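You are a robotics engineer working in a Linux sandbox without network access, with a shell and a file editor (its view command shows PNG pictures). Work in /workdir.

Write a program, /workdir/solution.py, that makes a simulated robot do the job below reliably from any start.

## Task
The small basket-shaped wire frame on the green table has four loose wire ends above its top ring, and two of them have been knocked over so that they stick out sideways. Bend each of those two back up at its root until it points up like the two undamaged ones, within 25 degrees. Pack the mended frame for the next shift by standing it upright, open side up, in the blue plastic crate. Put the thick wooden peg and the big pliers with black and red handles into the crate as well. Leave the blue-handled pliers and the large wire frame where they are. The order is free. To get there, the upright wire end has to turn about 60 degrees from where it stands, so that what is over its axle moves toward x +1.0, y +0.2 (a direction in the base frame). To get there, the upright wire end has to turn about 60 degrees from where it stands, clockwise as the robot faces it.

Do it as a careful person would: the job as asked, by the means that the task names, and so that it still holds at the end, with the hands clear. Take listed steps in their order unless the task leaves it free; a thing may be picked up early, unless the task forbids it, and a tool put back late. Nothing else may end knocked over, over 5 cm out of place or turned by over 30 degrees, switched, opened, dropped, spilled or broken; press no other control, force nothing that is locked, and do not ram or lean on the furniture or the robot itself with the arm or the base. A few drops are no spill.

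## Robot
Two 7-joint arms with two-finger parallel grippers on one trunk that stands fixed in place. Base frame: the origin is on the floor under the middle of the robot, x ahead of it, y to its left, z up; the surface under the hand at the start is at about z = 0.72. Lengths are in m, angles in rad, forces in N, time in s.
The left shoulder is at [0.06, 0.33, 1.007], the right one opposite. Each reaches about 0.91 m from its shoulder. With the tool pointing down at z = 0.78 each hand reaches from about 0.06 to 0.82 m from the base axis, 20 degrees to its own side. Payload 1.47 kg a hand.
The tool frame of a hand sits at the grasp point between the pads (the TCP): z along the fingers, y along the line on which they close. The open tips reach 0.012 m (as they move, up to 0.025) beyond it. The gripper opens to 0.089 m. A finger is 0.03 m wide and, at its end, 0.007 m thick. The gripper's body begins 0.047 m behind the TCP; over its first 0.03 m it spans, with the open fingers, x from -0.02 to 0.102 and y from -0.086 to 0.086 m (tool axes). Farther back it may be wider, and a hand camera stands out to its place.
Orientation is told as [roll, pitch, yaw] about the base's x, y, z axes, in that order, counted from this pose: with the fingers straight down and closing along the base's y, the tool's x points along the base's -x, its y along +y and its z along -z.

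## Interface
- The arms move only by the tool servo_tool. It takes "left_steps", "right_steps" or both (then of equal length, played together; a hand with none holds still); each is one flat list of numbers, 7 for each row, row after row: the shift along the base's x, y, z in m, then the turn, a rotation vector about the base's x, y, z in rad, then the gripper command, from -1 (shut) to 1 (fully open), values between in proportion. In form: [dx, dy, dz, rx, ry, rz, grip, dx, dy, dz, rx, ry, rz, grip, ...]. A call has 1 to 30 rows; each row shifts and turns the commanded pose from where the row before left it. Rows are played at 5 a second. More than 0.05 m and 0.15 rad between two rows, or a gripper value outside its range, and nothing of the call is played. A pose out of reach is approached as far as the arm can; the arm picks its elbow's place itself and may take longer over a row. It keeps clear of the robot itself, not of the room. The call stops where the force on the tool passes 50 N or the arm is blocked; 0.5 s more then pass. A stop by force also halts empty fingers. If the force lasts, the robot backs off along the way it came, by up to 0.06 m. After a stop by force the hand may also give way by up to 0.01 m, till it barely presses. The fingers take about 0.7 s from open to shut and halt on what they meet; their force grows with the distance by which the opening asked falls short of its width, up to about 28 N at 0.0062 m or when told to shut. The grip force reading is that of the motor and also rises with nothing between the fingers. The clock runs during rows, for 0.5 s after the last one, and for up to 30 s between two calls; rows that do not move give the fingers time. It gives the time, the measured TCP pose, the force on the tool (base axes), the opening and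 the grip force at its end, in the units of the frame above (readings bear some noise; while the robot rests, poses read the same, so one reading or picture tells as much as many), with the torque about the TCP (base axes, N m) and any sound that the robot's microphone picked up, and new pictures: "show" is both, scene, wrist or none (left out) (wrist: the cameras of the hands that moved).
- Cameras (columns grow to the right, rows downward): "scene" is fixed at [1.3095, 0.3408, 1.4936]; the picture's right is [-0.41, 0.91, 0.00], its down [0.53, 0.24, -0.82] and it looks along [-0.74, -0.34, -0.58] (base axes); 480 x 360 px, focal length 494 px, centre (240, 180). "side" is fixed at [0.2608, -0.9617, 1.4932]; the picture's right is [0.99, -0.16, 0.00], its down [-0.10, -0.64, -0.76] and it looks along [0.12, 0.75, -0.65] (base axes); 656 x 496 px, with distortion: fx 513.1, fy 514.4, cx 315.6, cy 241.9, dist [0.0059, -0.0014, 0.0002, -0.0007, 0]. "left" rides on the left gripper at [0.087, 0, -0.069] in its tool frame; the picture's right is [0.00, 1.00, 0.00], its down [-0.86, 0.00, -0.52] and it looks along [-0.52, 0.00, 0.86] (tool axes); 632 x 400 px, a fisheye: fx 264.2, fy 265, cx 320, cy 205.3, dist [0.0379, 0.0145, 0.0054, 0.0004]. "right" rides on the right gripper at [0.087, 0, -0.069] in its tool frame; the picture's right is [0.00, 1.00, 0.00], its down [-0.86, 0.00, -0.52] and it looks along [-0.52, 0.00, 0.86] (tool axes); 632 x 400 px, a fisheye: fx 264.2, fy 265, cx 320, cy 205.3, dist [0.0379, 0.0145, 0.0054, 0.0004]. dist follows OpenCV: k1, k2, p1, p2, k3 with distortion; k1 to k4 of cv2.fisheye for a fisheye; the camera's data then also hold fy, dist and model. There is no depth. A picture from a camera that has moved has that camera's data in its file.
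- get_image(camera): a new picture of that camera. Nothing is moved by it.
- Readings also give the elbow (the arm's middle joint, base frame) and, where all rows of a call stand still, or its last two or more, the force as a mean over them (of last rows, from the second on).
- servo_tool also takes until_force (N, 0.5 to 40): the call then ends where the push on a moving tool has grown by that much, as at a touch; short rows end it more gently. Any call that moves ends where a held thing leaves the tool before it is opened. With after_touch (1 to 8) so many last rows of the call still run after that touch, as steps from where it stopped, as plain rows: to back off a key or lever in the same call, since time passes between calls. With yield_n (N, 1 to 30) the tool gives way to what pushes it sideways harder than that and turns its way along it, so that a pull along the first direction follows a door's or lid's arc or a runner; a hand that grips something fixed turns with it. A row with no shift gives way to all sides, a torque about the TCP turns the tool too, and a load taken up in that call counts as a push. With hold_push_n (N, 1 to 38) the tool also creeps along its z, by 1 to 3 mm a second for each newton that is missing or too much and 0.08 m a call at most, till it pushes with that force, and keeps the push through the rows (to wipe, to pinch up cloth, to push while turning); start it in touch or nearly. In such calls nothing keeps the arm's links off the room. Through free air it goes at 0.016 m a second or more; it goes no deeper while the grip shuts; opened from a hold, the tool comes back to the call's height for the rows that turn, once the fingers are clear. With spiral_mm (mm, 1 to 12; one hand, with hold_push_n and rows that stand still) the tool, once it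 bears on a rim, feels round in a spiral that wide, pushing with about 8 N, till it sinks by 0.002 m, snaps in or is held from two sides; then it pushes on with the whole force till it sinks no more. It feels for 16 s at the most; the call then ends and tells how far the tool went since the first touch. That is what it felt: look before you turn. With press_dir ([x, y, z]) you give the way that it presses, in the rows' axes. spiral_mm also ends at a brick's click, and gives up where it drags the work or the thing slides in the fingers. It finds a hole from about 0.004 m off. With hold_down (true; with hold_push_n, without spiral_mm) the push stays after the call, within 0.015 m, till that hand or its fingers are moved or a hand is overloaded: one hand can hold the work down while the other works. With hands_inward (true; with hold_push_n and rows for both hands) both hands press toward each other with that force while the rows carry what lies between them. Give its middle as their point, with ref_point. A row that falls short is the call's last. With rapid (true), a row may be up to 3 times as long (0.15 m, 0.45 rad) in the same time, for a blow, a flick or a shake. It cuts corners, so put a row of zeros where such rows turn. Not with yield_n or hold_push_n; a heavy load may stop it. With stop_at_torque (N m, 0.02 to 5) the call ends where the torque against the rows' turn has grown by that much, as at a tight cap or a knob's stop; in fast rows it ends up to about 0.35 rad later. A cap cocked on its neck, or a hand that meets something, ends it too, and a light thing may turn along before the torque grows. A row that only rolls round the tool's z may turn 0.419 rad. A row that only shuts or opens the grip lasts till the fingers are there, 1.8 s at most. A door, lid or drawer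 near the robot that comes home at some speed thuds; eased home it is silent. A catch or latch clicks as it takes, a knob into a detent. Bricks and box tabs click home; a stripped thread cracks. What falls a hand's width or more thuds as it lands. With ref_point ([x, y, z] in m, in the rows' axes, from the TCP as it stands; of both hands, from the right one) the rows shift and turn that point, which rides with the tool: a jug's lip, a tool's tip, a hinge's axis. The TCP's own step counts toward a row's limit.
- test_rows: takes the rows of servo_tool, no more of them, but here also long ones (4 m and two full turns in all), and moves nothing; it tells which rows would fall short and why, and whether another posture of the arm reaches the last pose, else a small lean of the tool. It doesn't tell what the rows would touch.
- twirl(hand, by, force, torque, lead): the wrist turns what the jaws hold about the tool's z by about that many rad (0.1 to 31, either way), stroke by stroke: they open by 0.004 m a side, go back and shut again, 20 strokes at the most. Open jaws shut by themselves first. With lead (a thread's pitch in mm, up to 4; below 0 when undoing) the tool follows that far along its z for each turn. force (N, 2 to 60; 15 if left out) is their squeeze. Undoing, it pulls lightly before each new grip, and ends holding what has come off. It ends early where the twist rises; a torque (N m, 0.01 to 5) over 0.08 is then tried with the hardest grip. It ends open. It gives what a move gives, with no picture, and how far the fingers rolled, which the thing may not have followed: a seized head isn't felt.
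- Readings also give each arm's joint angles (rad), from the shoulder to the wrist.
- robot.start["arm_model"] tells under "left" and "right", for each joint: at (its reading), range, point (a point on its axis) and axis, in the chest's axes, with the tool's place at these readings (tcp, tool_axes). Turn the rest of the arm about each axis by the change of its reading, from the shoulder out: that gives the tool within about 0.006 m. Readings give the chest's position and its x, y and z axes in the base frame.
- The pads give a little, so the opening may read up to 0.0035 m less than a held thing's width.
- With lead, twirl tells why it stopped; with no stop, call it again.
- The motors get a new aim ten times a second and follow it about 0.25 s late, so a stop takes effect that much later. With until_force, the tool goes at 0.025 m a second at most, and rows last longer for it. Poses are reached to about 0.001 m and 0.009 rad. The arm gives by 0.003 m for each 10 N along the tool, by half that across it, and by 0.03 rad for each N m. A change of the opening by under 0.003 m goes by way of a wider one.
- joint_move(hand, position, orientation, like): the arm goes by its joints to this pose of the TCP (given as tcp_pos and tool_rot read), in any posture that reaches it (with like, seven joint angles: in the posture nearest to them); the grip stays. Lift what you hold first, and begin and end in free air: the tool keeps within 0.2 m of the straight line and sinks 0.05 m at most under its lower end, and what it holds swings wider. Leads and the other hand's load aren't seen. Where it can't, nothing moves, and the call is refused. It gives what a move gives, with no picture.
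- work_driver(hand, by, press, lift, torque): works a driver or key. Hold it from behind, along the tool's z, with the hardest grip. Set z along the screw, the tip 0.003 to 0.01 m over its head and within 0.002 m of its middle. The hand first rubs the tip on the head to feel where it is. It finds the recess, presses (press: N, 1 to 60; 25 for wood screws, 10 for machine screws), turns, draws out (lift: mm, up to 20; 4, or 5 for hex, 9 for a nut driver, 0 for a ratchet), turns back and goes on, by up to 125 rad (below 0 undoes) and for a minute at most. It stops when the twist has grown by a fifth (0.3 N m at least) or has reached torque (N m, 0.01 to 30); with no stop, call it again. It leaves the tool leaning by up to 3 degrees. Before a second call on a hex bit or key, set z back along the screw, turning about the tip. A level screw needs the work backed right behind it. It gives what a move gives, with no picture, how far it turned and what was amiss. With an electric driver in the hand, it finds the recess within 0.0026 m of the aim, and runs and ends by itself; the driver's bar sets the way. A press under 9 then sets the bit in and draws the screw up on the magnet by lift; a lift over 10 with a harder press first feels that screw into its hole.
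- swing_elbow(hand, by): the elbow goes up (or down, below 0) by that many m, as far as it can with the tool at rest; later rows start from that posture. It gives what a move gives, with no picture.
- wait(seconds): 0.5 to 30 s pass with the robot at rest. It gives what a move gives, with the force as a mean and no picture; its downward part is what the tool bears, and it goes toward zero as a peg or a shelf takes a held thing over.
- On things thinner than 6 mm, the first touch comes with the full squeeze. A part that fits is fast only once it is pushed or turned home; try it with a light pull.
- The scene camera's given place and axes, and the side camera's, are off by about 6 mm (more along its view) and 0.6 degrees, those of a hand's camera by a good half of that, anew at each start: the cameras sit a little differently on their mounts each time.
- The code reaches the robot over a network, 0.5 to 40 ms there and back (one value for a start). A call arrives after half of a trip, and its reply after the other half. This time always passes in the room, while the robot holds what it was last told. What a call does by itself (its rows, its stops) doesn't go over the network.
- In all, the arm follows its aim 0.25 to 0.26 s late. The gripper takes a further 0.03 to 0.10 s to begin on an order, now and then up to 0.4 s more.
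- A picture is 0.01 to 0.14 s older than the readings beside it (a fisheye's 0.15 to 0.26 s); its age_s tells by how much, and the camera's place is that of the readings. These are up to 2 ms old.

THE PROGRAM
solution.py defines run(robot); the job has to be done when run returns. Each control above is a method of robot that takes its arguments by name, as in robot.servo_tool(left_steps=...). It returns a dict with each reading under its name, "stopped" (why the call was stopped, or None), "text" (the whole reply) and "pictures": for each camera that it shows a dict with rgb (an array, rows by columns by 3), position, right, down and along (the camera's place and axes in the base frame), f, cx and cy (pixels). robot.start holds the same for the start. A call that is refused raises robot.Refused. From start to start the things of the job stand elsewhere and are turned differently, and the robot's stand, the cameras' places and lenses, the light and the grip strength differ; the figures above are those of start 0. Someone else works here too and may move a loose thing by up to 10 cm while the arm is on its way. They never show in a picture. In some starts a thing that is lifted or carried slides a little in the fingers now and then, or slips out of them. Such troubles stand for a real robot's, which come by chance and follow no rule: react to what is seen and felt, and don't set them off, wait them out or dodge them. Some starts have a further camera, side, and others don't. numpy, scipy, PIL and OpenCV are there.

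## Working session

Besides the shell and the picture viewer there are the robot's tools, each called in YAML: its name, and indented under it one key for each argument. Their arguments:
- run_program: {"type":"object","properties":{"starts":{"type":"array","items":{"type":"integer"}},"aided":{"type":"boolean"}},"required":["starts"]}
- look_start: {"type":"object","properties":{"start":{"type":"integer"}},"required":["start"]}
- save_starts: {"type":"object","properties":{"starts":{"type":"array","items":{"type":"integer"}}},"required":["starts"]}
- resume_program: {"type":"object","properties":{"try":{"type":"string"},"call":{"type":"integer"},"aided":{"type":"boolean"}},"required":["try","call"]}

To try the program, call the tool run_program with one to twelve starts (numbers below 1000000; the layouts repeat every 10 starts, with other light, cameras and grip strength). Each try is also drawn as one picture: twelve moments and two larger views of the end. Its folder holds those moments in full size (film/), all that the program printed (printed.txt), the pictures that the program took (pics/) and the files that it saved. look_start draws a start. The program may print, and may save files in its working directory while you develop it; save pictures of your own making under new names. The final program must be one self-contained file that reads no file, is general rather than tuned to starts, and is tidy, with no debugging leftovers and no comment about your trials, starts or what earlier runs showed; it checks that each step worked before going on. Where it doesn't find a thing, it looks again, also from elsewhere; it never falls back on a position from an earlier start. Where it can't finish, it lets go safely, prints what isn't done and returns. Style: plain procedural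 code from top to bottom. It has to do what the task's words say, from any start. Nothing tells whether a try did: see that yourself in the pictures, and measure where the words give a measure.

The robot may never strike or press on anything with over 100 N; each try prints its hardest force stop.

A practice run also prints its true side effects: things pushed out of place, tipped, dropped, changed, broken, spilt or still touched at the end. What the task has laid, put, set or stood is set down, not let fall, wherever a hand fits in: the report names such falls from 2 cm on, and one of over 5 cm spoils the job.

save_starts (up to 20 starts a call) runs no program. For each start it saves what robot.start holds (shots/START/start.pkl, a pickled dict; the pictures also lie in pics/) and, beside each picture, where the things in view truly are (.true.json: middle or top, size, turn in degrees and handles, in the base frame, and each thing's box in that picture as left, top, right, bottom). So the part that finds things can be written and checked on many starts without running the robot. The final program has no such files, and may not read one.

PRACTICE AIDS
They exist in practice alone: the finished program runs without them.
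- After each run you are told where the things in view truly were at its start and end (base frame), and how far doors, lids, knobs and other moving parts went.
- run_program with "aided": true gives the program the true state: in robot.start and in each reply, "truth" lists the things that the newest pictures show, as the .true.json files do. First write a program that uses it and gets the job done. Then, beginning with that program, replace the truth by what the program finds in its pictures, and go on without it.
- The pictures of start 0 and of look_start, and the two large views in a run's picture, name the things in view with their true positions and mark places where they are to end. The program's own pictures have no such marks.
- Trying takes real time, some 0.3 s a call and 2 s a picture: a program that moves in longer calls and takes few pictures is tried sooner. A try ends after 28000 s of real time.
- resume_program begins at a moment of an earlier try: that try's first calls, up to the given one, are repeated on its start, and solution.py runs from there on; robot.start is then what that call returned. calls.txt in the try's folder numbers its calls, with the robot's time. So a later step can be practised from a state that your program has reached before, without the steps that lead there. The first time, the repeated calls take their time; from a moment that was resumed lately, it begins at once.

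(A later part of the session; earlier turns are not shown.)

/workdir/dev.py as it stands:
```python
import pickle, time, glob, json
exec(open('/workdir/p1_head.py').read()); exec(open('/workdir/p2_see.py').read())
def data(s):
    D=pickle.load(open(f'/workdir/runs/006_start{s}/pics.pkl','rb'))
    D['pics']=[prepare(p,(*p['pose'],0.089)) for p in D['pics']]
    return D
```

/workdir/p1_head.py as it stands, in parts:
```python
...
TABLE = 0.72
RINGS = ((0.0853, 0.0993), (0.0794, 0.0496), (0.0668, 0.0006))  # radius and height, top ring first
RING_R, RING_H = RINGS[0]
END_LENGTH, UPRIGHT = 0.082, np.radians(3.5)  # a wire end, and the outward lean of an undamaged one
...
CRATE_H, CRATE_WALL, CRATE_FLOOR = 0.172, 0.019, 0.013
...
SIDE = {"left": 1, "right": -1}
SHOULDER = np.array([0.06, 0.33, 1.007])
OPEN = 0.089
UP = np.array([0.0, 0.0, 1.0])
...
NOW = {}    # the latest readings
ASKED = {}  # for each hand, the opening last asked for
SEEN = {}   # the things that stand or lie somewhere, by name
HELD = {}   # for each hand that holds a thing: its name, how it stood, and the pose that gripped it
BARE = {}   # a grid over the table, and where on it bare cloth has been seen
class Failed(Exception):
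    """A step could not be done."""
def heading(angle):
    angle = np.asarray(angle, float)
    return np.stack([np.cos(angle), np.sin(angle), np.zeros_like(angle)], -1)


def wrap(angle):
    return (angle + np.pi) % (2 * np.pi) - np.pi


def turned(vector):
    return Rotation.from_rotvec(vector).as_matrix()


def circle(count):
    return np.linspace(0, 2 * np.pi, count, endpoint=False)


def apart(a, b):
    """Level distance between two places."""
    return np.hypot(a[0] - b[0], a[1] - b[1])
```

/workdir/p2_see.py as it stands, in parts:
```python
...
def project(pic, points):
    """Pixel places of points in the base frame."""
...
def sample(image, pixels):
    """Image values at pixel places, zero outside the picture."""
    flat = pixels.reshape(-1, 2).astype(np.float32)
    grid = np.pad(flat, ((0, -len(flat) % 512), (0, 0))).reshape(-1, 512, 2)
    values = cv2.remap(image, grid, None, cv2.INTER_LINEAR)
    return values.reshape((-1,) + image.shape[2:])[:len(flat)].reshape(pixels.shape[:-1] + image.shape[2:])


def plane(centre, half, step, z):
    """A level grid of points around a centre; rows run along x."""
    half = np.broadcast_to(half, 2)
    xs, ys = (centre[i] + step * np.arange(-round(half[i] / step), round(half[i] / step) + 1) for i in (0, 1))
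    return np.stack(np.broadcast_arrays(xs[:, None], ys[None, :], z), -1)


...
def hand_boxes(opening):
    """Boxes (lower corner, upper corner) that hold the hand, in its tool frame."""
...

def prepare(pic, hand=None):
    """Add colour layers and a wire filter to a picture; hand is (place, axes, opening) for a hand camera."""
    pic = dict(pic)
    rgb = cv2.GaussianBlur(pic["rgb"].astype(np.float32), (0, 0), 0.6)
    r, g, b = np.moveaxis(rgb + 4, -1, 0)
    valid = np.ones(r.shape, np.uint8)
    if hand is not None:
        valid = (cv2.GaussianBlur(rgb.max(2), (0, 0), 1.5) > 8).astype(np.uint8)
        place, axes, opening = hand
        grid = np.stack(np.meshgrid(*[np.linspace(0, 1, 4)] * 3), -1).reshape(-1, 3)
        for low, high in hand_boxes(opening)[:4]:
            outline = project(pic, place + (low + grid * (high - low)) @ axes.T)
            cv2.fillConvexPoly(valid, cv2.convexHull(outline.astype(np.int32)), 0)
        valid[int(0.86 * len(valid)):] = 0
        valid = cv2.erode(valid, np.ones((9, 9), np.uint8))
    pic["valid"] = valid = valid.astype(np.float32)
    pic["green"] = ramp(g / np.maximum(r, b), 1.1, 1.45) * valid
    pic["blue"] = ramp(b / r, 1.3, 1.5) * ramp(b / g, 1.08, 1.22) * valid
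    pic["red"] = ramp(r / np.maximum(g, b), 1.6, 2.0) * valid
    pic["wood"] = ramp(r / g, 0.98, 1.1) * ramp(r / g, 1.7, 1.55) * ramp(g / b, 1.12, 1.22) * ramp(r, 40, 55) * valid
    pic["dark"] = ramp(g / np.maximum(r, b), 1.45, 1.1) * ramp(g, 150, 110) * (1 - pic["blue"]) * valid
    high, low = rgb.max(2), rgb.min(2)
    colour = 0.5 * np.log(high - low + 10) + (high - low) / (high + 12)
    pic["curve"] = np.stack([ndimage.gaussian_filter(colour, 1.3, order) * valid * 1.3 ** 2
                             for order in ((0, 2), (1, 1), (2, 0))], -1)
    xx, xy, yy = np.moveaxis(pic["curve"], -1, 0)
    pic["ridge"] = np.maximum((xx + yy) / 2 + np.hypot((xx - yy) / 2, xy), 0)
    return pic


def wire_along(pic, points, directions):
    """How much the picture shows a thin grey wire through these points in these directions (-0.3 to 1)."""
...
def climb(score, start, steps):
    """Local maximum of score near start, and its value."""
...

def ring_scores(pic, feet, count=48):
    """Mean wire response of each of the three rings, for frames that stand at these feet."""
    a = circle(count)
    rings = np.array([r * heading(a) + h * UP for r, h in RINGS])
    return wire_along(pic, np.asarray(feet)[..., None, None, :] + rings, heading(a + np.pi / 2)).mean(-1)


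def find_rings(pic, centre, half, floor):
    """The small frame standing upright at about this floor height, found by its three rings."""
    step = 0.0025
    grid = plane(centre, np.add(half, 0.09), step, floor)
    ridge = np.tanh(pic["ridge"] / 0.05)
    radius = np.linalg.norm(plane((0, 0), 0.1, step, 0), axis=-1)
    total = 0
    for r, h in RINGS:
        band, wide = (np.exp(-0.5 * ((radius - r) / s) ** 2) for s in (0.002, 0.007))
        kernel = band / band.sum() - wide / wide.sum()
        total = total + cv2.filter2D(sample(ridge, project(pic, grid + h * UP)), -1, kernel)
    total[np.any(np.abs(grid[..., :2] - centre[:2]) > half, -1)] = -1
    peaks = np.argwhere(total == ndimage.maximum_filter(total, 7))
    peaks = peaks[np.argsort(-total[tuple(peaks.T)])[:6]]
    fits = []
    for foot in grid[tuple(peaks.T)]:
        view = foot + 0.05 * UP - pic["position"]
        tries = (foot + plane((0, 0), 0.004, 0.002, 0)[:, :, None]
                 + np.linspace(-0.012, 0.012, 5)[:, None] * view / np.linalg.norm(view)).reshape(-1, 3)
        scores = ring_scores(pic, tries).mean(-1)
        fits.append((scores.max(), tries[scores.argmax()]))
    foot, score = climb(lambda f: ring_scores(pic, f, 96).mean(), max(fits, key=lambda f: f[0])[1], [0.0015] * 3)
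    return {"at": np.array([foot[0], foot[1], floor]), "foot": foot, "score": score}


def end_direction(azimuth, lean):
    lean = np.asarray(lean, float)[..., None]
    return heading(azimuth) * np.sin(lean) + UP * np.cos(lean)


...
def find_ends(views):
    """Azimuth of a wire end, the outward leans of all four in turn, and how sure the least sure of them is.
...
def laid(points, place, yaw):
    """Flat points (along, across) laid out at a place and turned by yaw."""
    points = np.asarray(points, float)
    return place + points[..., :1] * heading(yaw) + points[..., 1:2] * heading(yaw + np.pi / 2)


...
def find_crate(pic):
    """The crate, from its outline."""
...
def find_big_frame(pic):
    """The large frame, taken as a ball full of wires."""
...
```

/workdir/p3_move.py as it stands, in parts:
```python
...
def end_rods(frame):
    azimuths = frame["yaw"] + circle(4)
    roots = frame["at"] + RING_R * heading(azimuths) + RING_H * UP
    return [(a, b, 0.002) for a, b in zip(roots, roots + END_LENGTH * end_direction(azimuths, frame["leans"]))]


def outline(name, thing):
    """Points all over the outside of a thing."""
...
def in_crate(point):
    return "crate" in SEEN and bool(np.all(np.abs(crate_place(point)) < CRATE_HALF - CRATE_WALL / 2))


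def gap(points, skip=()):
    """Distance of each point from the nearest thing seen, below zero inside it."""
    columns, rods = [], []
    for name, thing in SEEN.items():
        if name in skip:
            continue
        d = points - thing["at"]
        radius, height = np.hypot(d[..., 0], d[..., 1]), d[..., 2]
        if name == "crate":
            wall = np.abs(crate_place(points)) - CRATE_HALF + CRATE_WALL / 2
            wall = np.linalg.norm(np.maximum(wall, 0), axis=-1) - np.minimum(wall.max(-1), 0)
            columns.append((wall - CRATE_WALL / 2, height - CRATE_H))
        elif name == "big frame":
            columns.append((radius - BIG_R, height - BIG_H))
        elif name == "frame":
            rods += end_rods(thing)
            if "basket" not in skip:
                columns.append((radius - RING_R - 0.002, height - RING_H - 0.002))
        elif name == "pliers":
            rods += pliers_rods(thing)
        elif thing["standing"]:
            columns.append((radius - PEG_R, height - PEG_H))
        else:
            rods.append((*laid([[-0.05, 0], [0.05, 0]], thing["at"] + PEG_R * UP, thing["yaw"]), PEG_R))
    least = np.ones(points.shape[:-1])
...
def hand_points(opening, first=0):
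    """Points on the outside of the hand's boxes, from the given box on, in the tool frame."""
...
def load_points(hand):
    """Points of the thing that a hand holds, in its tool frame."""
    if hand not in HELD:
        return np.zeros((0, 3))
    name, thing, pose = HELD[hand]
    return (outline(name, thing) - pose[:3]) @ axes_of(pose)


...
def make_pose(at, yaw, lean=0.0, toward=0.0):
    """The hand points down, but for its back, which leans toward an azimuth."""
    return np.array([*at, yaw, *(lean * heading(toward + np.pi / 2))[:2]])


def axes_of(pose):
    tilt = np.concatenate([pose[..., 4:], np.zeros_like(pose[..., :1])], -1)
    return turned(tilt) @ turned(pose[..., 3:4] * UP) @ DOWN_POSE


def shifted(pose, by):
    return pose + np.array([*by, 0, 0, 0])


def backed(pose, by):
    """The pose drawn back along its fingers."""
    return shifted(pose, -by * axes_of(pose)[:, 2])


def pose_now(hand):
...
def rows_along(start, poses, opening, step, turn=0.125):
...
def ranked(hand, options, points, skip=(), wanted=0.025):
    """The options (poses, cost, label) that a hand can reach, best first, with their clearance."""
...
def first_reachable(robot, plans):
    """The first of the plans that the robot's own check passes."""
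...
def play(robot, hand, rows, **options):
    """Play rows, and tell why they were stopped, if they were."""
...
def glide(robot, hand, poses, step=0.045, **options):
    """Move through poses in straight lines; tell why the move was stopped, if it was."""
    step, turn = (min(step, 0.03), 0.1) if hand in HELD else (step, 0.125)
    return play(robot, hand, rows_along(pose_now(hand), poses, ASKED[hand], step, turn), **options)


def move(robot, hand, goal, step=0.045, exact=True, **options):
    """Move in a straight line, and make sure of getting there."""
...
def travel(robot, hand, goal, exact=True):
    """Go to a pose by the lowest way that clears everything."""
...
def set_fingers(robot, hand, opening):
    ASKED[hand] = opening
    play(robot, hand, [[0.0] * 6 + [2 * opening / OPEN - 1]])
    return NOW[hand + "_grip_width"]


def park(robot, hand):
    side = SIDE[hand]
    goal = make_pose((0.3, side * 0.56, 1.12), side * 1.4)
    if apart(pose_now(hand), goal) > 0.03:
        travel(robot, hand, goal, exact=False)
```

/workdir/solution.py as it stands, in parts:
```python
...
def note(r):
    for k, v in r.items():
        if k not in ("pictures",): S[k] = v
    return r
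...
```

```bash
cd /workdir && python3 - <<'E'
s=open('p2_see.py').read()
a=s.index('def ring_scores'); b=s.index('def end_direction')
s=s[:a]+'''def ring_score(pic, feet, count):
    """Mean wire response along the rings, as far as they are in view, for frames that stand at these feet."""
    a = circle(count)
    points = np.asarray(feet)[..., None, None, :] + np.array([r * heading(a) + h * UP for r, h in RINGS])
    shown = sample(pic["valid"], project(pic, points)).mean((-1, -2))
    return wire_along(pic, points, heading(a + np.pi / 2)).mean((-1, -2)) / np.maximum(shown, 0.6)


def fit_rings(pic, feet):
    """The small frame, standing upright close to one of these feet."""
    fits = []
    for foot in feet:
        view = foot + 0.05 * UP - pic["position"]
        tries = (foot + plane((0, 0), 0.006, 0.002, 0)[:, :, None]
                 + np.linspace(-0.012, 0.012, 7)[:, None] * view / np.linalg.norm(view)).reshape(-1, 3)
        scores = ring_score(pic, tries, 48)
        fits.append((scores.max(), *tries[scores.argmax()]))
    foot, score = climb(lambda f: ring_score(pic, f, 96), max(fits)[1:], [0.0015] * 3)
    return {"at": np.array([foot[0], foot[1], feet[0][2]]), "foot": foot, "score": score}


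def find_rings(pic, centre, half, floor):
    """The small frame standing upright at this floor height, found by its three rings."""
    step = 0.0025
    grid = plane(centre, np.add(half, 0.09), step, floor)
    ridge = np.tanh(pic["ridge"] / 0.05)
    radius = np.linalg.norm(plane((0, 0), 0.1, step, 0), axis=-1)
    total = 0
    for r, h in RINGS:
        band, wide = (np.exp(-0.5 * ((radius - r) / s) ** 2) for s in (0.002, 0.007))
        kernel = band / band.sum() - wide / wide.sum()
        total = total + cv2.filter2D(sample(ridge, project(pic, grid + h * UP)), -1, kernel)
    total[np.any(np.abs(grid[..., :2] - centre[:2]) > half, -1)] = -1
    peaks = np.argwhere(total == ndimage.maximum_filter(total, 7))
    return fit_rings(pic, grid[tuple(peaks[np.argsort(-total[tuple(peaks.T)])[:6]].T)])


'''+s[b:]
a=s.index('def prepare'); b=s.index('    pic["valid"] = valid')
s=s[:a]+'''def prepare(pic, place, axes, opening):
    """Add colour layers and a wire filter to the picture of a hand that has this place, axes and opening."""
    pic = dict(pic)
    rgb = cv2.GaussianBlur(pic["rgb"].astype(np.float32), (0, 0), 0.6)
    r, g, b = np.moveaxis(rgb + 4, -1, 0)
    valid = (cv2.GaussianBlur(rgb.max(2), (0, 0), 1.5) > 8).astype(np.uint8)
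    grid = np.stack(np.meshgrid(*[np.linspace(0, 1, 4)] * 3), -1).reshape(-1, 3)
    for low, high in hand_boxes(opening)[:4]:
        finger = project(pic, place + (low + grid * (high - low)) @ axes.T)
        cv2.fillConvexPoly(valid, cv2.convexHull(finger.astype(np.int32)), 0)
    valid[int(0.86 * len(valid)):] = 0
    valid = cv2.erode(valid, np.ones((9, 9), np.uint8))
'''+s[b:]
open('p2_see.py','w').write(s)
s=open('dev.py').read().replace("prepare(p,(*p['pose'],0.089))","prepare(p,*p['pose'],0.089)")
open('dev.py','w').write(s)
s=open('p3_move.py').read()
s=s.replace('''            rods += end_rods(thing)
''','''            rods += [rod for i, rod in enumerate(end_rods(thing)) if i not in skip]
''')
s=s.replace('''    """Distance of each point from the nearest thing seen, below zero inside it."""''','''    """Distance of each point from the nearest thing seen, below zero inside it.

    skip names things to leave out, or parts of the small frame: its "basket", or a wire end by its number.
    """''')
open('p3_move.py','w').write(s)
E
cat > p4_job.py <<'E'


# ---------------------------------------------------------------- looking

FINDERS = {"frame": find_rings, "peg": find_peg, "pliers": find_pliers}
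ENOUGH = {"crate": 0.9, "big frame": 0.35, "frame": 0.6, "peg": 0.7, "pliers": 0.62}
MIDDLE, EXTENT = np.array([0.55, 0.0, TABLE]), np.array([0.4, 0.8])
# Where a hand looks out from: x, y to its own side, z, yaw to its own side.
LOOKOUTS = ((0.5, 0.0, 1.12, 0.0), (0.42, 0.42, 1.15, 0.5), (0.45, 0.2, 1.15, 1.57), (0.32, 0.5, 1.15, 2.2),
            (0.64, 0.15, 1.1, 0.3), (0.3, 0.05, 1.1, 0.0))


def hands():
    """The hand on the crate's side, and the other one."""
    return ("right", "left") if "crate" in SEEN and SEEN["crate"]["at"][1] < 0 else ("left", "right")


def use(robot, hand):
    park(robot, "left" if hand == "right" else "right")


def look(robot, hand):
    """Take a picture with a hand's camera, and note the bare cloth in it."""
    pose = pose_now(hand)
    pic = robot.get_image(camera=hand)["pictures"][hand]
    pic = prepare(pic, pose[:3], axes_of(pose), NOW[hand + "_grip_width"])
    BARE["cloth"] |= sample(pic["green"], project(pic, BARE["grid"])) > 0.5
    return pic


def look_out(robot, hand, lookout):
    x, y, z, yaw = lookout
    use(robot, hand)
    travel(robot, hand, make_pose((x, SIDE[hand] * y, z), SIDE[hand] * yaw), exact=False)
    return look(robot, hand)


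def look_down(robot, hand, at, z, yaws):
    """Look from over a place, or as near to it as the arm reaches, with the handiest of the yaws; give that too."""
    inward = SHOULDER * (1, SIDE[hand], 0) - at * (1, 1, 0)
    options = [([make_pose(np.array([at[0], at[1], z + rise]) + pull * inward / np.linalg.norm(inward), yaw)],
                0.1 * (pull + rise), None) for yaw in yaws for pull in np.arange(0, 0.3, 0.03) for rise in (0, 0.04, 0.1)]
    pose = first_reachable(robot, ranked(hand, options, hand_points(OPEN), wanted=0.04))["poses"][0]
    travel(robot, hand, pose, exact=False)
    return look(robot, hand), pose[3]


def floor_at(point):
    return TABLE + CRATE_FLOOR * in_crate(point)


def find(name, pic, centre, half):
    """The peg, the pliers or the small frame near a place in a picture, or None."""
    thing = FINDERS[name](pic, centre, half, floor_at(centre))
    if thing["score"] > 0.3 and floor_at(thing["at"]) != thing["at"][2]:
        thing = FINDERS[name](pic, thing["at"], 0.04, floor_at(thing["at"]))
    if thing["score"] < ENOUGH[name]:
        return None
    if name == "frame":
        thing["yaw"], thing["leans"], thing["sure"] = find_ends([(pic, thing["foot"])])
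    return thing


def survey(robot):
    """Find roughly where everything is."""
    for hand, lookout in [("left", LOOKOUTS[0]), ("right", LOOKOUTS[1])] + [(h, l) for l in LOOKOUTS for h in SIDE]:
        pic = look_out(robot, hand, lookout)
        found = {name: find(name, pic, MIDDLE, EXTENT) for name in FINDERS if name not in SEEN}
        if "crate" not in SEEN:
            found["crate"] = find_crate(pic)
        elif "big frame" not in SEEN and hand == hands()[1]:
            found["big frame"] = find_big_frame(pic)
        SEEN.update({name: thing for name, thing in found.items() if thing and thing["score"] >= ENOUGH[name]})
        if len(SEEN) == len(ENOUGH):
            return


def search(robot, name):
    """Look for a lost thing from all lookouts."""
    for lookout in LOOKOUTS:
        for hand in hands():
            thing = find(name, look_out(robot, hand, lookout), MIDDLE, EXTENT)
            if thing:
                return thing
    raise Failed(f"the {name} is not to be seen")


def locate_crate(robot):
    hand = hands()[0]
    use(robot, hand)
    for yaws in ([np.pi / 2, -np.pi / 2], [0.5, -0.5]):
        crate = find_crate(look_down(robot, hand, SEEN["crate"]["at"], 1.1, SEEN["crate"]["yaw"] + np.array(yaws))[0])
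        if crate["score"] >= ENOUGH["crate"]:
            SEEN["crate"] = crate
            return
    raise Failed("the crate is not to be seen")


def locate(robot, name):
    """Measure a thing from close by; of the frame also how its wire ends stand."""
    guess, yaws, views = SEEN.get(name) or search(robot, name), circle(12), []
    for attempt in range(7):
        packer, helper = hands()
        near = in_crate(guess["at"]) or apart(guess["at"], SHOULDER * (1, SIDE[packer], 1)) < 0.72
        hand = packer if near else helper
        use(robot, hand)
        if name == "frame" and not views:
            yaws = guess["yaw"] + np.pi / 4 + circle(4)
        pic, yaw = look_down(robot, hand, guess["at"], 0.98 if name == "frame" else 0.96, yaws)
        thing = find(name, pic, guess["at"], 0.2)
        yaws = yaw + np.array([np.pi / 2, -np.pi / 2])
        if thing is None:
            if attempt % 2:
                guess, views = search(robot, name), []
            continue
        moved = apart(thing["at"], guess["at"])
        guess = SEEN[name] = thing
        if moved > (0.015 if views else 0.05):
            views = []
        elif name != "frame":
            return
        else:
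            views.append((pic, thing["foot"]))
            thing["at"][:2] = np.mean([foot[:2] for _, foot in views], 0)
            thing["yaw"], thing["leans"], thing["sure"] = find_ends(views)
            if len(views) > 1 and thing["sure"] > 0.1:
                return
    raise Failed(f"the {name} could not be measured")


def confirm_frame(robot, hand):
    """Make sure that the frame still stands where it was measured."""
    frame = SEEN["frame"]
    again = fit_rings(look(robot, hand), [frame["at"]])
    if again["score"] < 0.45 or apart(again["at"], frame["at"]) > 0.012:
        raise Failed("the frame is no longer where it was")


# ---------------------------------------------------------------- picking up and putting down

APPROACH = {"frame": 0.04, "peg": 0.075, "pliers": 0.066}   # opening on the way in
WIDTH = {"frame": (-0.01, 0.012), "peg": (0.033, 0.044), "pliers": (0.022, 0.056)}   # opening with the thing held


def grasp_options(name, most_lean):
    """Poses that grip a thing, with their costs."""
    thing, options = SEEN[name], []
    at, leans = thing["at"], [lean for lean in np.radians([0, 15, -15, 30, -30]) if abs(lean) <= most_lean]
    if name == "frame":
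        for azimuth in thing["yaw"] + np.pi / 4 + circle(4):
            point = at + (RING_R - 0.001) * heading(azimuth) + (RING_H - 0.004) * UP
            options += [(make_pose(point, azimuth + side * np.pi / 2, np.radians(8), azimuth), 0) for side in (-1, 1)]
    elif name == "pliers":
        point = laid([0.012, 0], at + 0.024 * UP, thing["yaw"])
        options += [(make_pose(point, thing["yaw"] + flip, lean, thing["yaw"] + np.pi / 2), 0.06 * abs(lean) + 0.001 * flip)
                    for flip in (0, np.pi) for lean in np.radians([0, 5, -5])]
    elif thing["standing"]:
        options += [(make_pose(at + 0.092 * UP, yaw, lean, yaw), 0.025 * abs(lean)) for yaw in circle(16) for lean in leans]
    else:
        options += [(make_pose(at + 0.028 * UP, thing["yaw"] + flip), 0) for flip in (0, np.pi)]
    return options


def plan_grasp(robot, hand, name):
    """The best way for a hand to grip a thing: poses above it, just over it and on it."""
    options = []
    for pose, cost in grasp_options(name, np.radians(16 if hand == hands()[0] else 31)):
        options.append(([shifted(pose, 0.09 * UP), shifted(pose, 0.03 * UP), pose], cost, None))
    skip = ("basket",) if name == "frame" else (name,)
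    plans = ranked(hand, options, hand_points(APPROACH[name]), skip)
    if not plans:
        raise Failed(f"the {hand} hand does not reach the {name}")
    use(robot, hand)
    plan = first_reachable(robot, plans)
    above = plan["poses"][0]
    if plan["room"] < 0.02:
        slants = [([shifted(above, 0.03 * heading(a))], 0, None) for a in circle(12)] + [([above], -0.003, None)]
        plan["poses"][0] = ranked(hand, slants, hand_points(OPEN), skip, wanted=0.05)[0]["poses"][0]
    return plan


def holds(hand, name):
    low, high = WIDTH[name]
    return low < NOW[hand + "_grip_width"] < high


def pick(robot, name):
    """Pick a thing up, with the hand on the crate's side if that reaches it."""
    hand, other = hands()
    try:
        plan = plan_grasp(robot, hand, name)
    except Failed:
        hand, plan = other, plan_grasp(robot, other, name)
    above, over, on = plan["poses"]
    travel(robot, hand, above)
    if name == "frame":
        confirm_frame(robot, hand)
    else:
        thing, before = find(name, look(robot, hand), SEEN[name]["at"], 0.14), SEEN[name]
        if thing is None or apart(thing["at"], before["at"]) > 0.015 or abs(np.sin(thing["yaw"] - before["yaw"])) > 0.15:
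            raise Failed(f"the {name} is no longer where it was")
        SEEN[name] = thing
        over, on = (shifted(pose, thing["at"] - before["at"]) for pose in (over, on))
    set_fingers(robot, hand, APPROACH[name])
    move(robot, hand, over, until_force=8)
    if glide(robot, hand, [on], 0.003, until_force=5):
        if pose_now(hand)[2] > on[2] + 0.005:
            raise Failed(f"the fingers met something above the {name}")
        glide(robot, hand, [shifted(pose_now(hand), 0.003 * UP)])
    set_fingers(robot, hand, 0.0)
    if not holds(hand, name):
        raise Failed(f"the fingers missed the {name}")
    HELD[hand] = name, SEEN.pop(name), pose_now(hand)
    move(robot, hand, over, 0.01, exact=False)
    move(robot, hand, above, 0.02, exact=False)
    if not holds(hand, name):
        raise Failed(f"the {name} was not lifted")


def carried_to(hand, at, turn):
    """The hand's pose that sets what it holds at a place, turned about the vertical."""
    _, thing, pose = HELD[hand]
    spin = turned(turn * UP)
    return np.array([*(at + spin @ (pose[:3] - thing["at"])), pose[3] + turn, *(spin[:2, :2] @ pose[4:])])


def crate_spots(hand):
    """Places in the crate, turns and costs: pliers across the near end, frame at the far end, peg between them."""
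    name, thing, pose = HELD[hand]
    crate = SEEN["crate"]
    if name == "pliers":
        places, best = plane((-0.08, 0), (0.04, 0.012), 0.006, 0), (-0.1, 0)
        turns = crate["yaw"] - thing["yaw"] + np.array([np.pi / 2, -np.pi / 2])
    elif name == "frame":
        places, best, turns = plane((0.03, 0), (0.06, 0.03), 0.01, 0), (0.08, 0), crate["yaw"] - pose[3] + circle(8)
    elif thing["standing"]:
        places, best, turns = plane((0, 0), (0.105, 0.09), 0.015, 0), (-0.03, 0.09), crate["yaw"] - pose[3] + circle(4)
    else:
        places, best = plane((0, 0), (0.09, 0.06), 0.015, 0), (-0.03, 0.045)
        turns = crate["yaw"] - thing["yaw"] + circle(4)
    return [(laid((u, v), crate["at"] + CRATE_FLOOR * UP, crate["yaw"]), turn, 0.15 * apart((u, abs(v)), best))
            for u, v, _ in places.reshape(-1, 3) for turn in turns]


def table_spots(hand):
    """Free places on the table within easy reach of the hand on the crate's side, with turns and costs."""
    name, thing, _ = HELD[hand]
    room = cv2.distanceTransform(np.pad(BARE["cloth"], 1).astype(np.uint8), cv2.DIST_L2, 5)[1:-1, 1:-1] * 0.01
    points, spots = outline(name, thing) - thing["at"], []
    shoulder = SHOULDER * (1, SIDE[hands()[0]], 1)
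    for turn in (np.radians([0, 30, -30]) if name == "frame" else circle(8)):
        shape = points[::3] @ turned(turn * UP).T
        for at in BARE["grid"][::2, ::2][room[::2, ::2] > 0.04]:
            if apart(at, shoulder) < 0.68:
                cells = np.round(((at + shape)[:, :2] - BARE["grid"][0, 0, :2]) / 0.01).astype(int)
                free = ndimage.map_coordinates(room, cells[shape[:, 2] < 0.06].T, order=0).min()
                cost = (max(0.07 - free, 0) + max(0.08 - gap(at + shape).min(), 0) + 0.04 * apart(at, thing["at"])
                        + 0.3 * max(apart(at, shoulder) - 0.6, 0) + 0.002 * abs(wrap(turn)))
                spots.append((at, turn, cost))
    return sorted(spots, key=lambda spot: spot[2])[:300]


def put(robot, hand, into_crate):
    """Set what a hand holds down in the crate or on the table, and draw the hand back."""
    name, thing, _ = HELD[hand]
    release = min(NOW[hand + "_grip_width"] + (0.03 if name == "frame" else 0.018), OPEN)
    options = []
    for at, turn, cost in crate_spots(hand) if into_crate else table_spots(hand):
        pose = carried_to(hand, at, turn)
        height = TABLE + CRATE_H + 0.035 - at[2] if into_crate else 0.06
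        options.append(([shifted(pose, height * UP), pose], cost, (at, turn)))
    plan = first_reachable(robot, ranked(hand, options, np.vstack([hand_points(release), load_points(hand)])))
    above, down = plan["poses"]
    travel(robot, hand, above)
    look(robot, hand)
    move(robot, hand, shifted(down, 0.03 * UP), 0.02)
    touched = glide(robot, hand, [shifted(down, -0.02 * UP)], 0.002, until_force=3)
    if not touched or not holds(hand, name) or pose_now(hand)[2] > down[2] + 0.015:
        raise Failed(f"the {name} did not come to rest")
    at, turn = plan["label"]
    del HELD[hand]
    SEEN[name] = dict(thing, at=at, yaw=thing["yaw"] + turn)
    set_fingers(robot, hand, release)
    move(robot, hand, shifted(down, 0.04 * UP), 0.015, exact=False)
    move(robot, hand, shifted(down, max(above[2] - down[2], 0.11) * UP), exact=False)
    set_fingers(robot, hand, OPEN)


def get_clear(robot):
    """After a mishap: lift both hands clear, and open those that hold nothing."""
    for hand in SIDE:
        if hand in HELD and not holds(hand, HELD[hand][0]):
            name, thing, _ = HELD.pop(hand)
            below = pose_now(hand)[:3]
            SEEN[name] = dict(thing, at=np.array([below[0], below[1], floor_at(below)]))
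        if hand not in HELD and ASKED[hand] < 0.035:
            set_fingers(robot, hand, min(NOW[hand + "_grip_width"] + 0.03, OPEN))
        pose = pose_now(hand)
        if pose[2] < 0.95:
            glide(robot, hand, [shifted(pose, (0.95 - pose[2]) * UP)], 0.02)
        if hand not in HELD and ASKED[hand] < OPEN:
            set_fingers(robot, hand, OPEN)


# ---------------------------------------------------------------- bending

def stroke_plans(hand, index):
    """Ways to pinch a wire end from both sides and swing it up about its root: poses before, during and after."""
    frame = SEEN["frame"]
    azimuth, lean = frame["yaw"] + index * np.pi / 2, frame["leans"][index]
    root = frame["at"] + RING_R * heading(azimuth) + RING_H * UP
    whole, options = lean - UPRIGHT, []
    for swing in {whole, min(whole, np.radians(32))}:
        for across in np.radians([8, 18, 28, 38, 48, 58, 68, 78]):
            steepest = max(abs(lean - across), abs(lean - across - swing))
            if steepest > np.radians(42):
                continue
            for flip in (0, np.pi):
                poses = [make_pose(root + 0.038 * end_direction(azimuth, a), azimuth + flip, a - across, azimuth)
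                         for a in np.linspace(lean, lean - swing, int(swing / 0.135) + 2)]
                cost = 0.015 * (swing < whole) + 0.006 * (steepest + across)
                options.append(([backed(poses[0], 0.075), *poses, backed(poses[-1], 0.075)], cost, swing == whole))
    return ranked(hand, options, hand_points(0.036, first=4), (index,), wanted=0.02)


def easy(plans):
    return any(plan["label"] and plan["room"] > 0.014 for plan in plans)


def bend(robot, index):
    """One stroke on a wire end."""
    packer, helper = hands()
    plans = stroke_plans(packer, index)
    if not easy(plans):
        plans = max(plans, stroke_plans(helper, index), key=lambda p: p[0]["merit"] if p else -1)
    plans = [plan for plan in plans if plan["room"] > 0.003]
    if not plans:
        raise Failed("there is no room to bend a wire end")
    hand = plans[0]["hand"]
    use(robot, hand)
    before, start, *arc, after = first_reachable(robot, plans)["poses"]
    travel(robot, hand, before)
    confirm_frame(robot, hand)
    set_fingers(robot, hand, 0.036)
    move(robot, hand, start, until_force=6)
    look(robot, hand)
    set_fingers(robot, hand, 0.0)
    stopped = play(robot, hand, rows_along(pose_now(hand), arc, 0.0, 0.045, 0.149))
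    set_fingers(robot, hand, 0.036)
    move(robot, hand, backed(pose_now(hand), 0.075), 0.025, exact=False)
    set_fingers(robot, hand, OPEN)
    if stopped:
        raise Failed(f"the stroke was stopped: {stopped}")


def bent_ends(limit):
    """Numbers of the wire ends that lean out by more than so many degrees, the worst first."""
    off = SEEN["frame"]["leans"] - UPRIGHT
    return [int(i) for i in np.argsort(-off) if off[i] > np.radians(limit)]


# ---------------------------------------------------------------- the job

def attempts(robot, step, count):
    """Repeat a step until it reports that all is well; mishaps are cleared up in between."""
    for _ in range(count):
        try:
            if step():
                return True
        except (Failed, robot.Refused) as trouble:
            print("Trouble:", trouble)
            get_clear(robot)
    return False


def pack(robot, name):
    """Bring a thing into the crate, by way of the table if only the far hand reaches it."""
    def step():
        if not HELD:
            locate(robot, name)
            if in_crate(SEEN[name]["at"]):
                return True
            pick(robot, name)
        hand, = HELD
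        put(robot, hand, hand == hands()[0])
    return attempts(robot, step, 10)


def mend(robot):
    """Bend the wire ends up; the frame is first moved to a freer place where the hand lacks room."""
    moves = []

    def step():
        if HELD:
            put(robot, *HELD, False)
        locate(robot, "frame")
        bent = bent_ends(10)
        if not bent:
            return True
        if len(moves) < 2 and not all(easy(stroke_plans(hands()[0], index)) for index in bent):
            moves.append(True)
            pick(robot, "frame")
            put(robot, *HELD, False)
        else:
            bend(robot, bent[0])
    return attempts(robot, step, 14)


def run(robot):
    for store in (NOW, ASKED, SEEN, HELD, BARE):
        store.clear()
    NOW.update(robot.start)
    ASKED.update(left=OPEN, right=OPEN)
    BARE["grid"] = plane(MIDDLE, EXTENT, 0.01, TABLE)
    BARE["cloth"] = np.zeros(BARE["grid"].shape[:2], bool)
    survey(robot)
    locate_crate(robot)
    locate(robot, "frame")
    locate(robot, "peg")
    print(pack(robot, "pliers"), pack(robot, "peg"), mend(robot), pack(robot, "frame"))
    park(robot, "left")
E
cat > p5_dev.py <<'E'


# ---- development only
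import pickle, time
LOG = []
TRUE = {}
NAMES = {"frame": "small started wire frame", "peg": "thick wooden mandrel", "pliers": "combination pliers", "crate": "plastic crate", "big frame": "large wire frame"}
def log(*a):
    LOG.append(f"[{NOW.get('time', 0):.0f}] " + " ".join(str(np.round(x, 3)) if isinstance(x, (float, np.ndarray)) else str(x) for x in a))
class Spy:
    def __init__(self, robot): self.r = robot; self.n = 0; self.pics = []
    def __getattr__(self, k):
        f = getattr(self.r, k)
        if k in ("start", "Refused"): return f
        def call(**kw):
            r = f(**kw); self.n += 1
            for t in r.get("truth", []): TRUE[t["name"]] = dict(t, n=self.n)
            if r.get("stopped"): log("  call", self.n, "stopped:", r["stopped"], {x: r.get(x) for x in r if "force" in x and x[0] == [y for y in kw if "steps" in y][0][0]})
            if k == "servo_tool" and any("sound" in x for x in r): log("  sound", [r[x] for x in r if "sound" in x])
            if k == "test_rows" and any("short" in x for x in r): log("  test", r["text"][:200].replace("\n", " "))
            if k == "get_image":
                h = kw["camera"]; p = dict(r["pictures"][h]); p["truth"] = r.get("truth"); p["n"] = self.n; p["hand"] = h
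                p["rgb"] = cv2.imencode(".png", p["rgb"])[1]
                if h in SIDE:
                    q = pose_now(h); p["pose"] = (q[:3], axes_of(q), NOW[h + "_grip_width"])
                p["seen"] = pickle.loads(pickle.dumps(SEEN)); p["held"] = pickle.loads(pickle.dumps(HELD)); self.pics.append(p)
            return r
        return call
def show(name):
    t = SEEN.get(name)
    if not t: return f"{name}: none"
    s = f"{name} {np.round(t['at'], 3)} yaw {np.degrees(t.get('yaw', 0)):.0f} sc {t['score']:.2f}"
    if name == "frame": s += f" leans {np.round(np.degrees(t['leans'])).astype(int)} sure {t['sure']:.2f}"
    if name == "peg": s += " standing" if t["standing"] else " lying"
    T = TRUE.get(NAMES[name])
    if T: s += f" | true {T['centre']} yaw {T.get('yaw')} tilt {T.get('tilt')}"
    return s
def traced(fname, after):
    f = globals()[fname]
    def g(*a, **k):
        t = time.process_time()
        try: r = f(*a, **k)
        except Failed as e:
            log(fname, "FAILED", e); raise
        log(f"#{SPY[0].n}", fname, after(r, *a, **k), f"({time.process_time() - t:.1f}s)")
        return r
    globals()[fname] = g
SPY = []
def hs(h): return f"{h} w {NOW[h+'_grip_width']} gf {NOW[h+'_grip_force']} F {NOW[h+'_ft_force']} M {NOW[h+'_moment']}"
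traced("survey", lambda r, robot: "; ".join(show(n) for n in NAMES))
traced("locate", lambda r, robot, name, *a: show(name))
traced("locate_crate", lambda r, robot: show("crate"))
traced("first_reachable", lambda r, robot, plans: f"{r['hand']} {np.round(r['poses'][-1], 2)} room {r['room']:.3f} merit {r['merit']:.3f} of {len(plans)}")
traced("pick", lambda r, robot, name: name + " " + hs(*HELD))
traced("put", lambda r, robot, hand, *a: hs(hand))
traced("bend", lambda r, robot, i: str(i))
traced("fit_rings", lambda r, pic, feet: f"{np.round(r['foot'], 3)} {r['score']:.2f}")
_run = run
def run(robot):
    spy = Spy(robot); SPY[:] = [spy]; LOG.clear()
    try: _run(spy)
    finally:
        open("log.txt", "w").write("\n".join(LOG) + "\n")
        pickle.dump(spy.pics, open("pics.pkl", "wb"))
E
cat > build.sh <<'E'
#!/bin/bash
# build.sh dev  -> with logging wrapper; build.sh -> final
cd /workdir
if [ "$1" = dev ]; then cat p1_head.py p2_see.py p3_move.py p4_job.py p5_dev.py > solution.py; else cat p1_head.py p2_see.py p3_move.py p4_job.py > solution.py; fi
python3 -c "import solution" && wc -l solution.py
E
chmod +x build.sh && sed -i 's/    AIM\[hand\]\["opening"\] = opening/    ASKED[hand] = opening/' p3_move.py && ./build.sh dev
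```

```text
1116 solution.py
```

run_program:
  starts: [2]
  aided: true

```text
start 2: the program ran to its end; ended at 406 s after 316 calls; force stops 11, the hardest at 74 N; side effects: crate was pushed out of place; binding wire was pushed out of place; started frame is still touched; started frame end tip is still touched; pliers was dropped, not set down; started frame end does not stay where it was left; picture: runs/008_start2/film.png
truly, at the start (base frame, m): small started wire frame middle [0.59, 0.0, 0.77], turned 180.0 degrees; crate top [0.631, 0.309, 0.733], turned 180.0 degrees; thick wooden mandrel middle [0.625, -0.155, 0.78], turned -143.0 degrees; combination pliers middle [0.364, -0.282, 0.728], turned -82.0 degrees; raised wire end tip middle [0.564, -0.443, 0.987], turned to -0.0 degrees (shut 0.0, open 178.0); raised wire end middle middle [0.545, -0.458, 0.977], turned to 0.0 degrees (shut 0.0, open 178.0); pliers handle middle [0.388, -0.264, 0.728], turned to 1.0 degrees (shut 0.0, open 32.0); small blue pliers middle [0.369, 0.05, 0.727], turned -85.0 degrees; pliers handle middle [0.393, 0.062, 0.726], turned to 6.0 degrees (shut 0.0, open 32.0); short cut length of wire middle [0.354, 0.36, 0.721]; middle cut length of wire middle [0.389, 0.38, 0.721]; long cut length of wire middle [0.32, 0.395, 0.721]
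truly, at the end (base frame, m): upright wire end middle [0.147, 0.612, 1.117], turned to 0.8 degrees (shut 0.0, open 178.0); small started wire frame middle [0.221, 0.55, 1.079], turned 126.0 degrees; crate top [0.746, 0.459, 0.734], turned 141.0 degrees; thick wooden mandrel middle [0.632, 0.279, 0.78], turned 172.0 degrees; combination pliers middle [0.539, 0.29, 0.728], turned -84.0 degrees; upright wire end middle [0.276, 0.501, 1.153], turned to -0.0 degrees (shut 0.0, open 178.0); upright wire end middle middle [0.272, 0.503, 1.176], turned to 0.0 degrees (shut 0.0, open 178.0); upright wire end tip middle [0.269, 0.505, 1.206], turned to -0.0 degrees (shut 0.0, open 178.0); upright wire end middle middle [0.143, 0.615, 1.138], turned to -0.2 degrees (shut 0.0, open 178.0); upright wire end tip middle [0.137, 0.619, 1.164], turned to 0.2 degrees (shut 0.0, open 178.0); raised wire end middle [0.53, -0.467, 0.966], turned to -0.0 degrees (shut 0.0, open 178.0); raised wire end middle middle [0.545, -0.458, 0.977], turned to 0.0 degrees (shut 0.0, open 178.0); raised wire end tip middle [0.564, -0.443, 0.987], turned to -0.0 degrees (shut 0.0, open 178.0); straight wire end tip middle [0.543, -0.348, 0.869], turned to -0.0 degrees (shut 0.0, open 178.0); steel parts dish middle [0.38, 0.73, 0.741], turned 180.0 degrees; long cut length of wire middle [0.32, 0.395, 0.721]
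truly, parts that move: raised wire end tip turns from 0 (shut) to 178 (open) degrees: -0 at the start, -0 to -0 on the way, -0 at the end; raised wire end middle turns from 0 (shut) to 178 (open) degrees: 0 at the start, 0 to 0 on the way, 0 at the end; pliers handle turns from 0 (shut) to 32 (open) degrees: 1 at the start, 1 to 1 on the way, 1 at the end; pliers handle turns from 0 (shut) to 32 (open) degrees: 6 at the start, 6 to 6 on the way, 6 at the end; pliers handle turns from 0 (shut) to 32 (open) degrees: 6 at the start, -0 to 17.2 on the way, 17.2 at the end; raised wire end turns from 0 (shut) to 178 (open) degrees: -0 at the start, -0 to -0 on the way, -0 at the end; short hooked wire end middle turns from 0 (shut) to 178 (open) degrees: 0 at the start, 0 to 0 on the way, 0 at the end; upright wire end tip turns from 0 (shut) to 178 (open) degrees: -0 at the start, -0 to -0 on the way, -0 at the end
Trouble: the left hand was stopped: stopped in row 9 (left hand): the force on the tool passed its limit at 54 N (the readings are from after the stop); the commanded pose is now the measured one
Trouble: the pliers did not come to rest
Trouble: the pliers did not come to rest
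Trouble: the frame could not be measured
Trouble: the left hand was stopped: stopped in row 6 (left hand): the force on the tool passed its limit at 50 N (the readings are from after the stop); the commanded pose is now the measured one
Trouble: the left hand was stopped: stopped in row 7 (left hand): the force on the tool passed its limit at 74 N (the readings are from after the stop); the commanded pose is now the measured one
Trouble: the left hand was stopped: stopped in row 7 (left hand): the force on the tool passed its limit at 70 N (the readings are from after the stop); the commanded pose is now the measured one
Trouble: the left hand was stopped: stopped in row 7 (left hand): the force on the tool passed its limit at 69 N (the readings are from after the stop); the commanded pose is now the measured one
Trouble: the left hand was stopped: stopped in row 7 (left hand): the force on the tool passed its limit at 72 N (the readings are from after the stop); the commanded pose is now the measured one
Trouble: the left hand was stopped: stopped in row 7 (left hand): the force on the tool passed its limit at 68 N (the readings are from after the stop); the commanded pose is now the measured one
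Trouble: the left hand was stopped: stopped in row 7 (left hand): the force on the tool passed its limit at 72 N (the readings are from after the stop); the commanded pose is now the measured one
Trouble: the left hand was stopped: stopped in row 7 (left hand): the force on the tool passed its limit at 58 N (the readings are from after the stop); the commanded pose is now the measured one
Trouble: the left hand was stopped: stopped in row 7 (left hand): the force on the tool passed its limit at 71 N (the readings are from after the stop); the commanded pose is now the measured one
Trouble: the left hand was stopped: stopped in row 7 (left hand): the force on the tool passed its limit at 74 N (the readings are from after the stop); the commanded pose is now the measured one
True True True False
```

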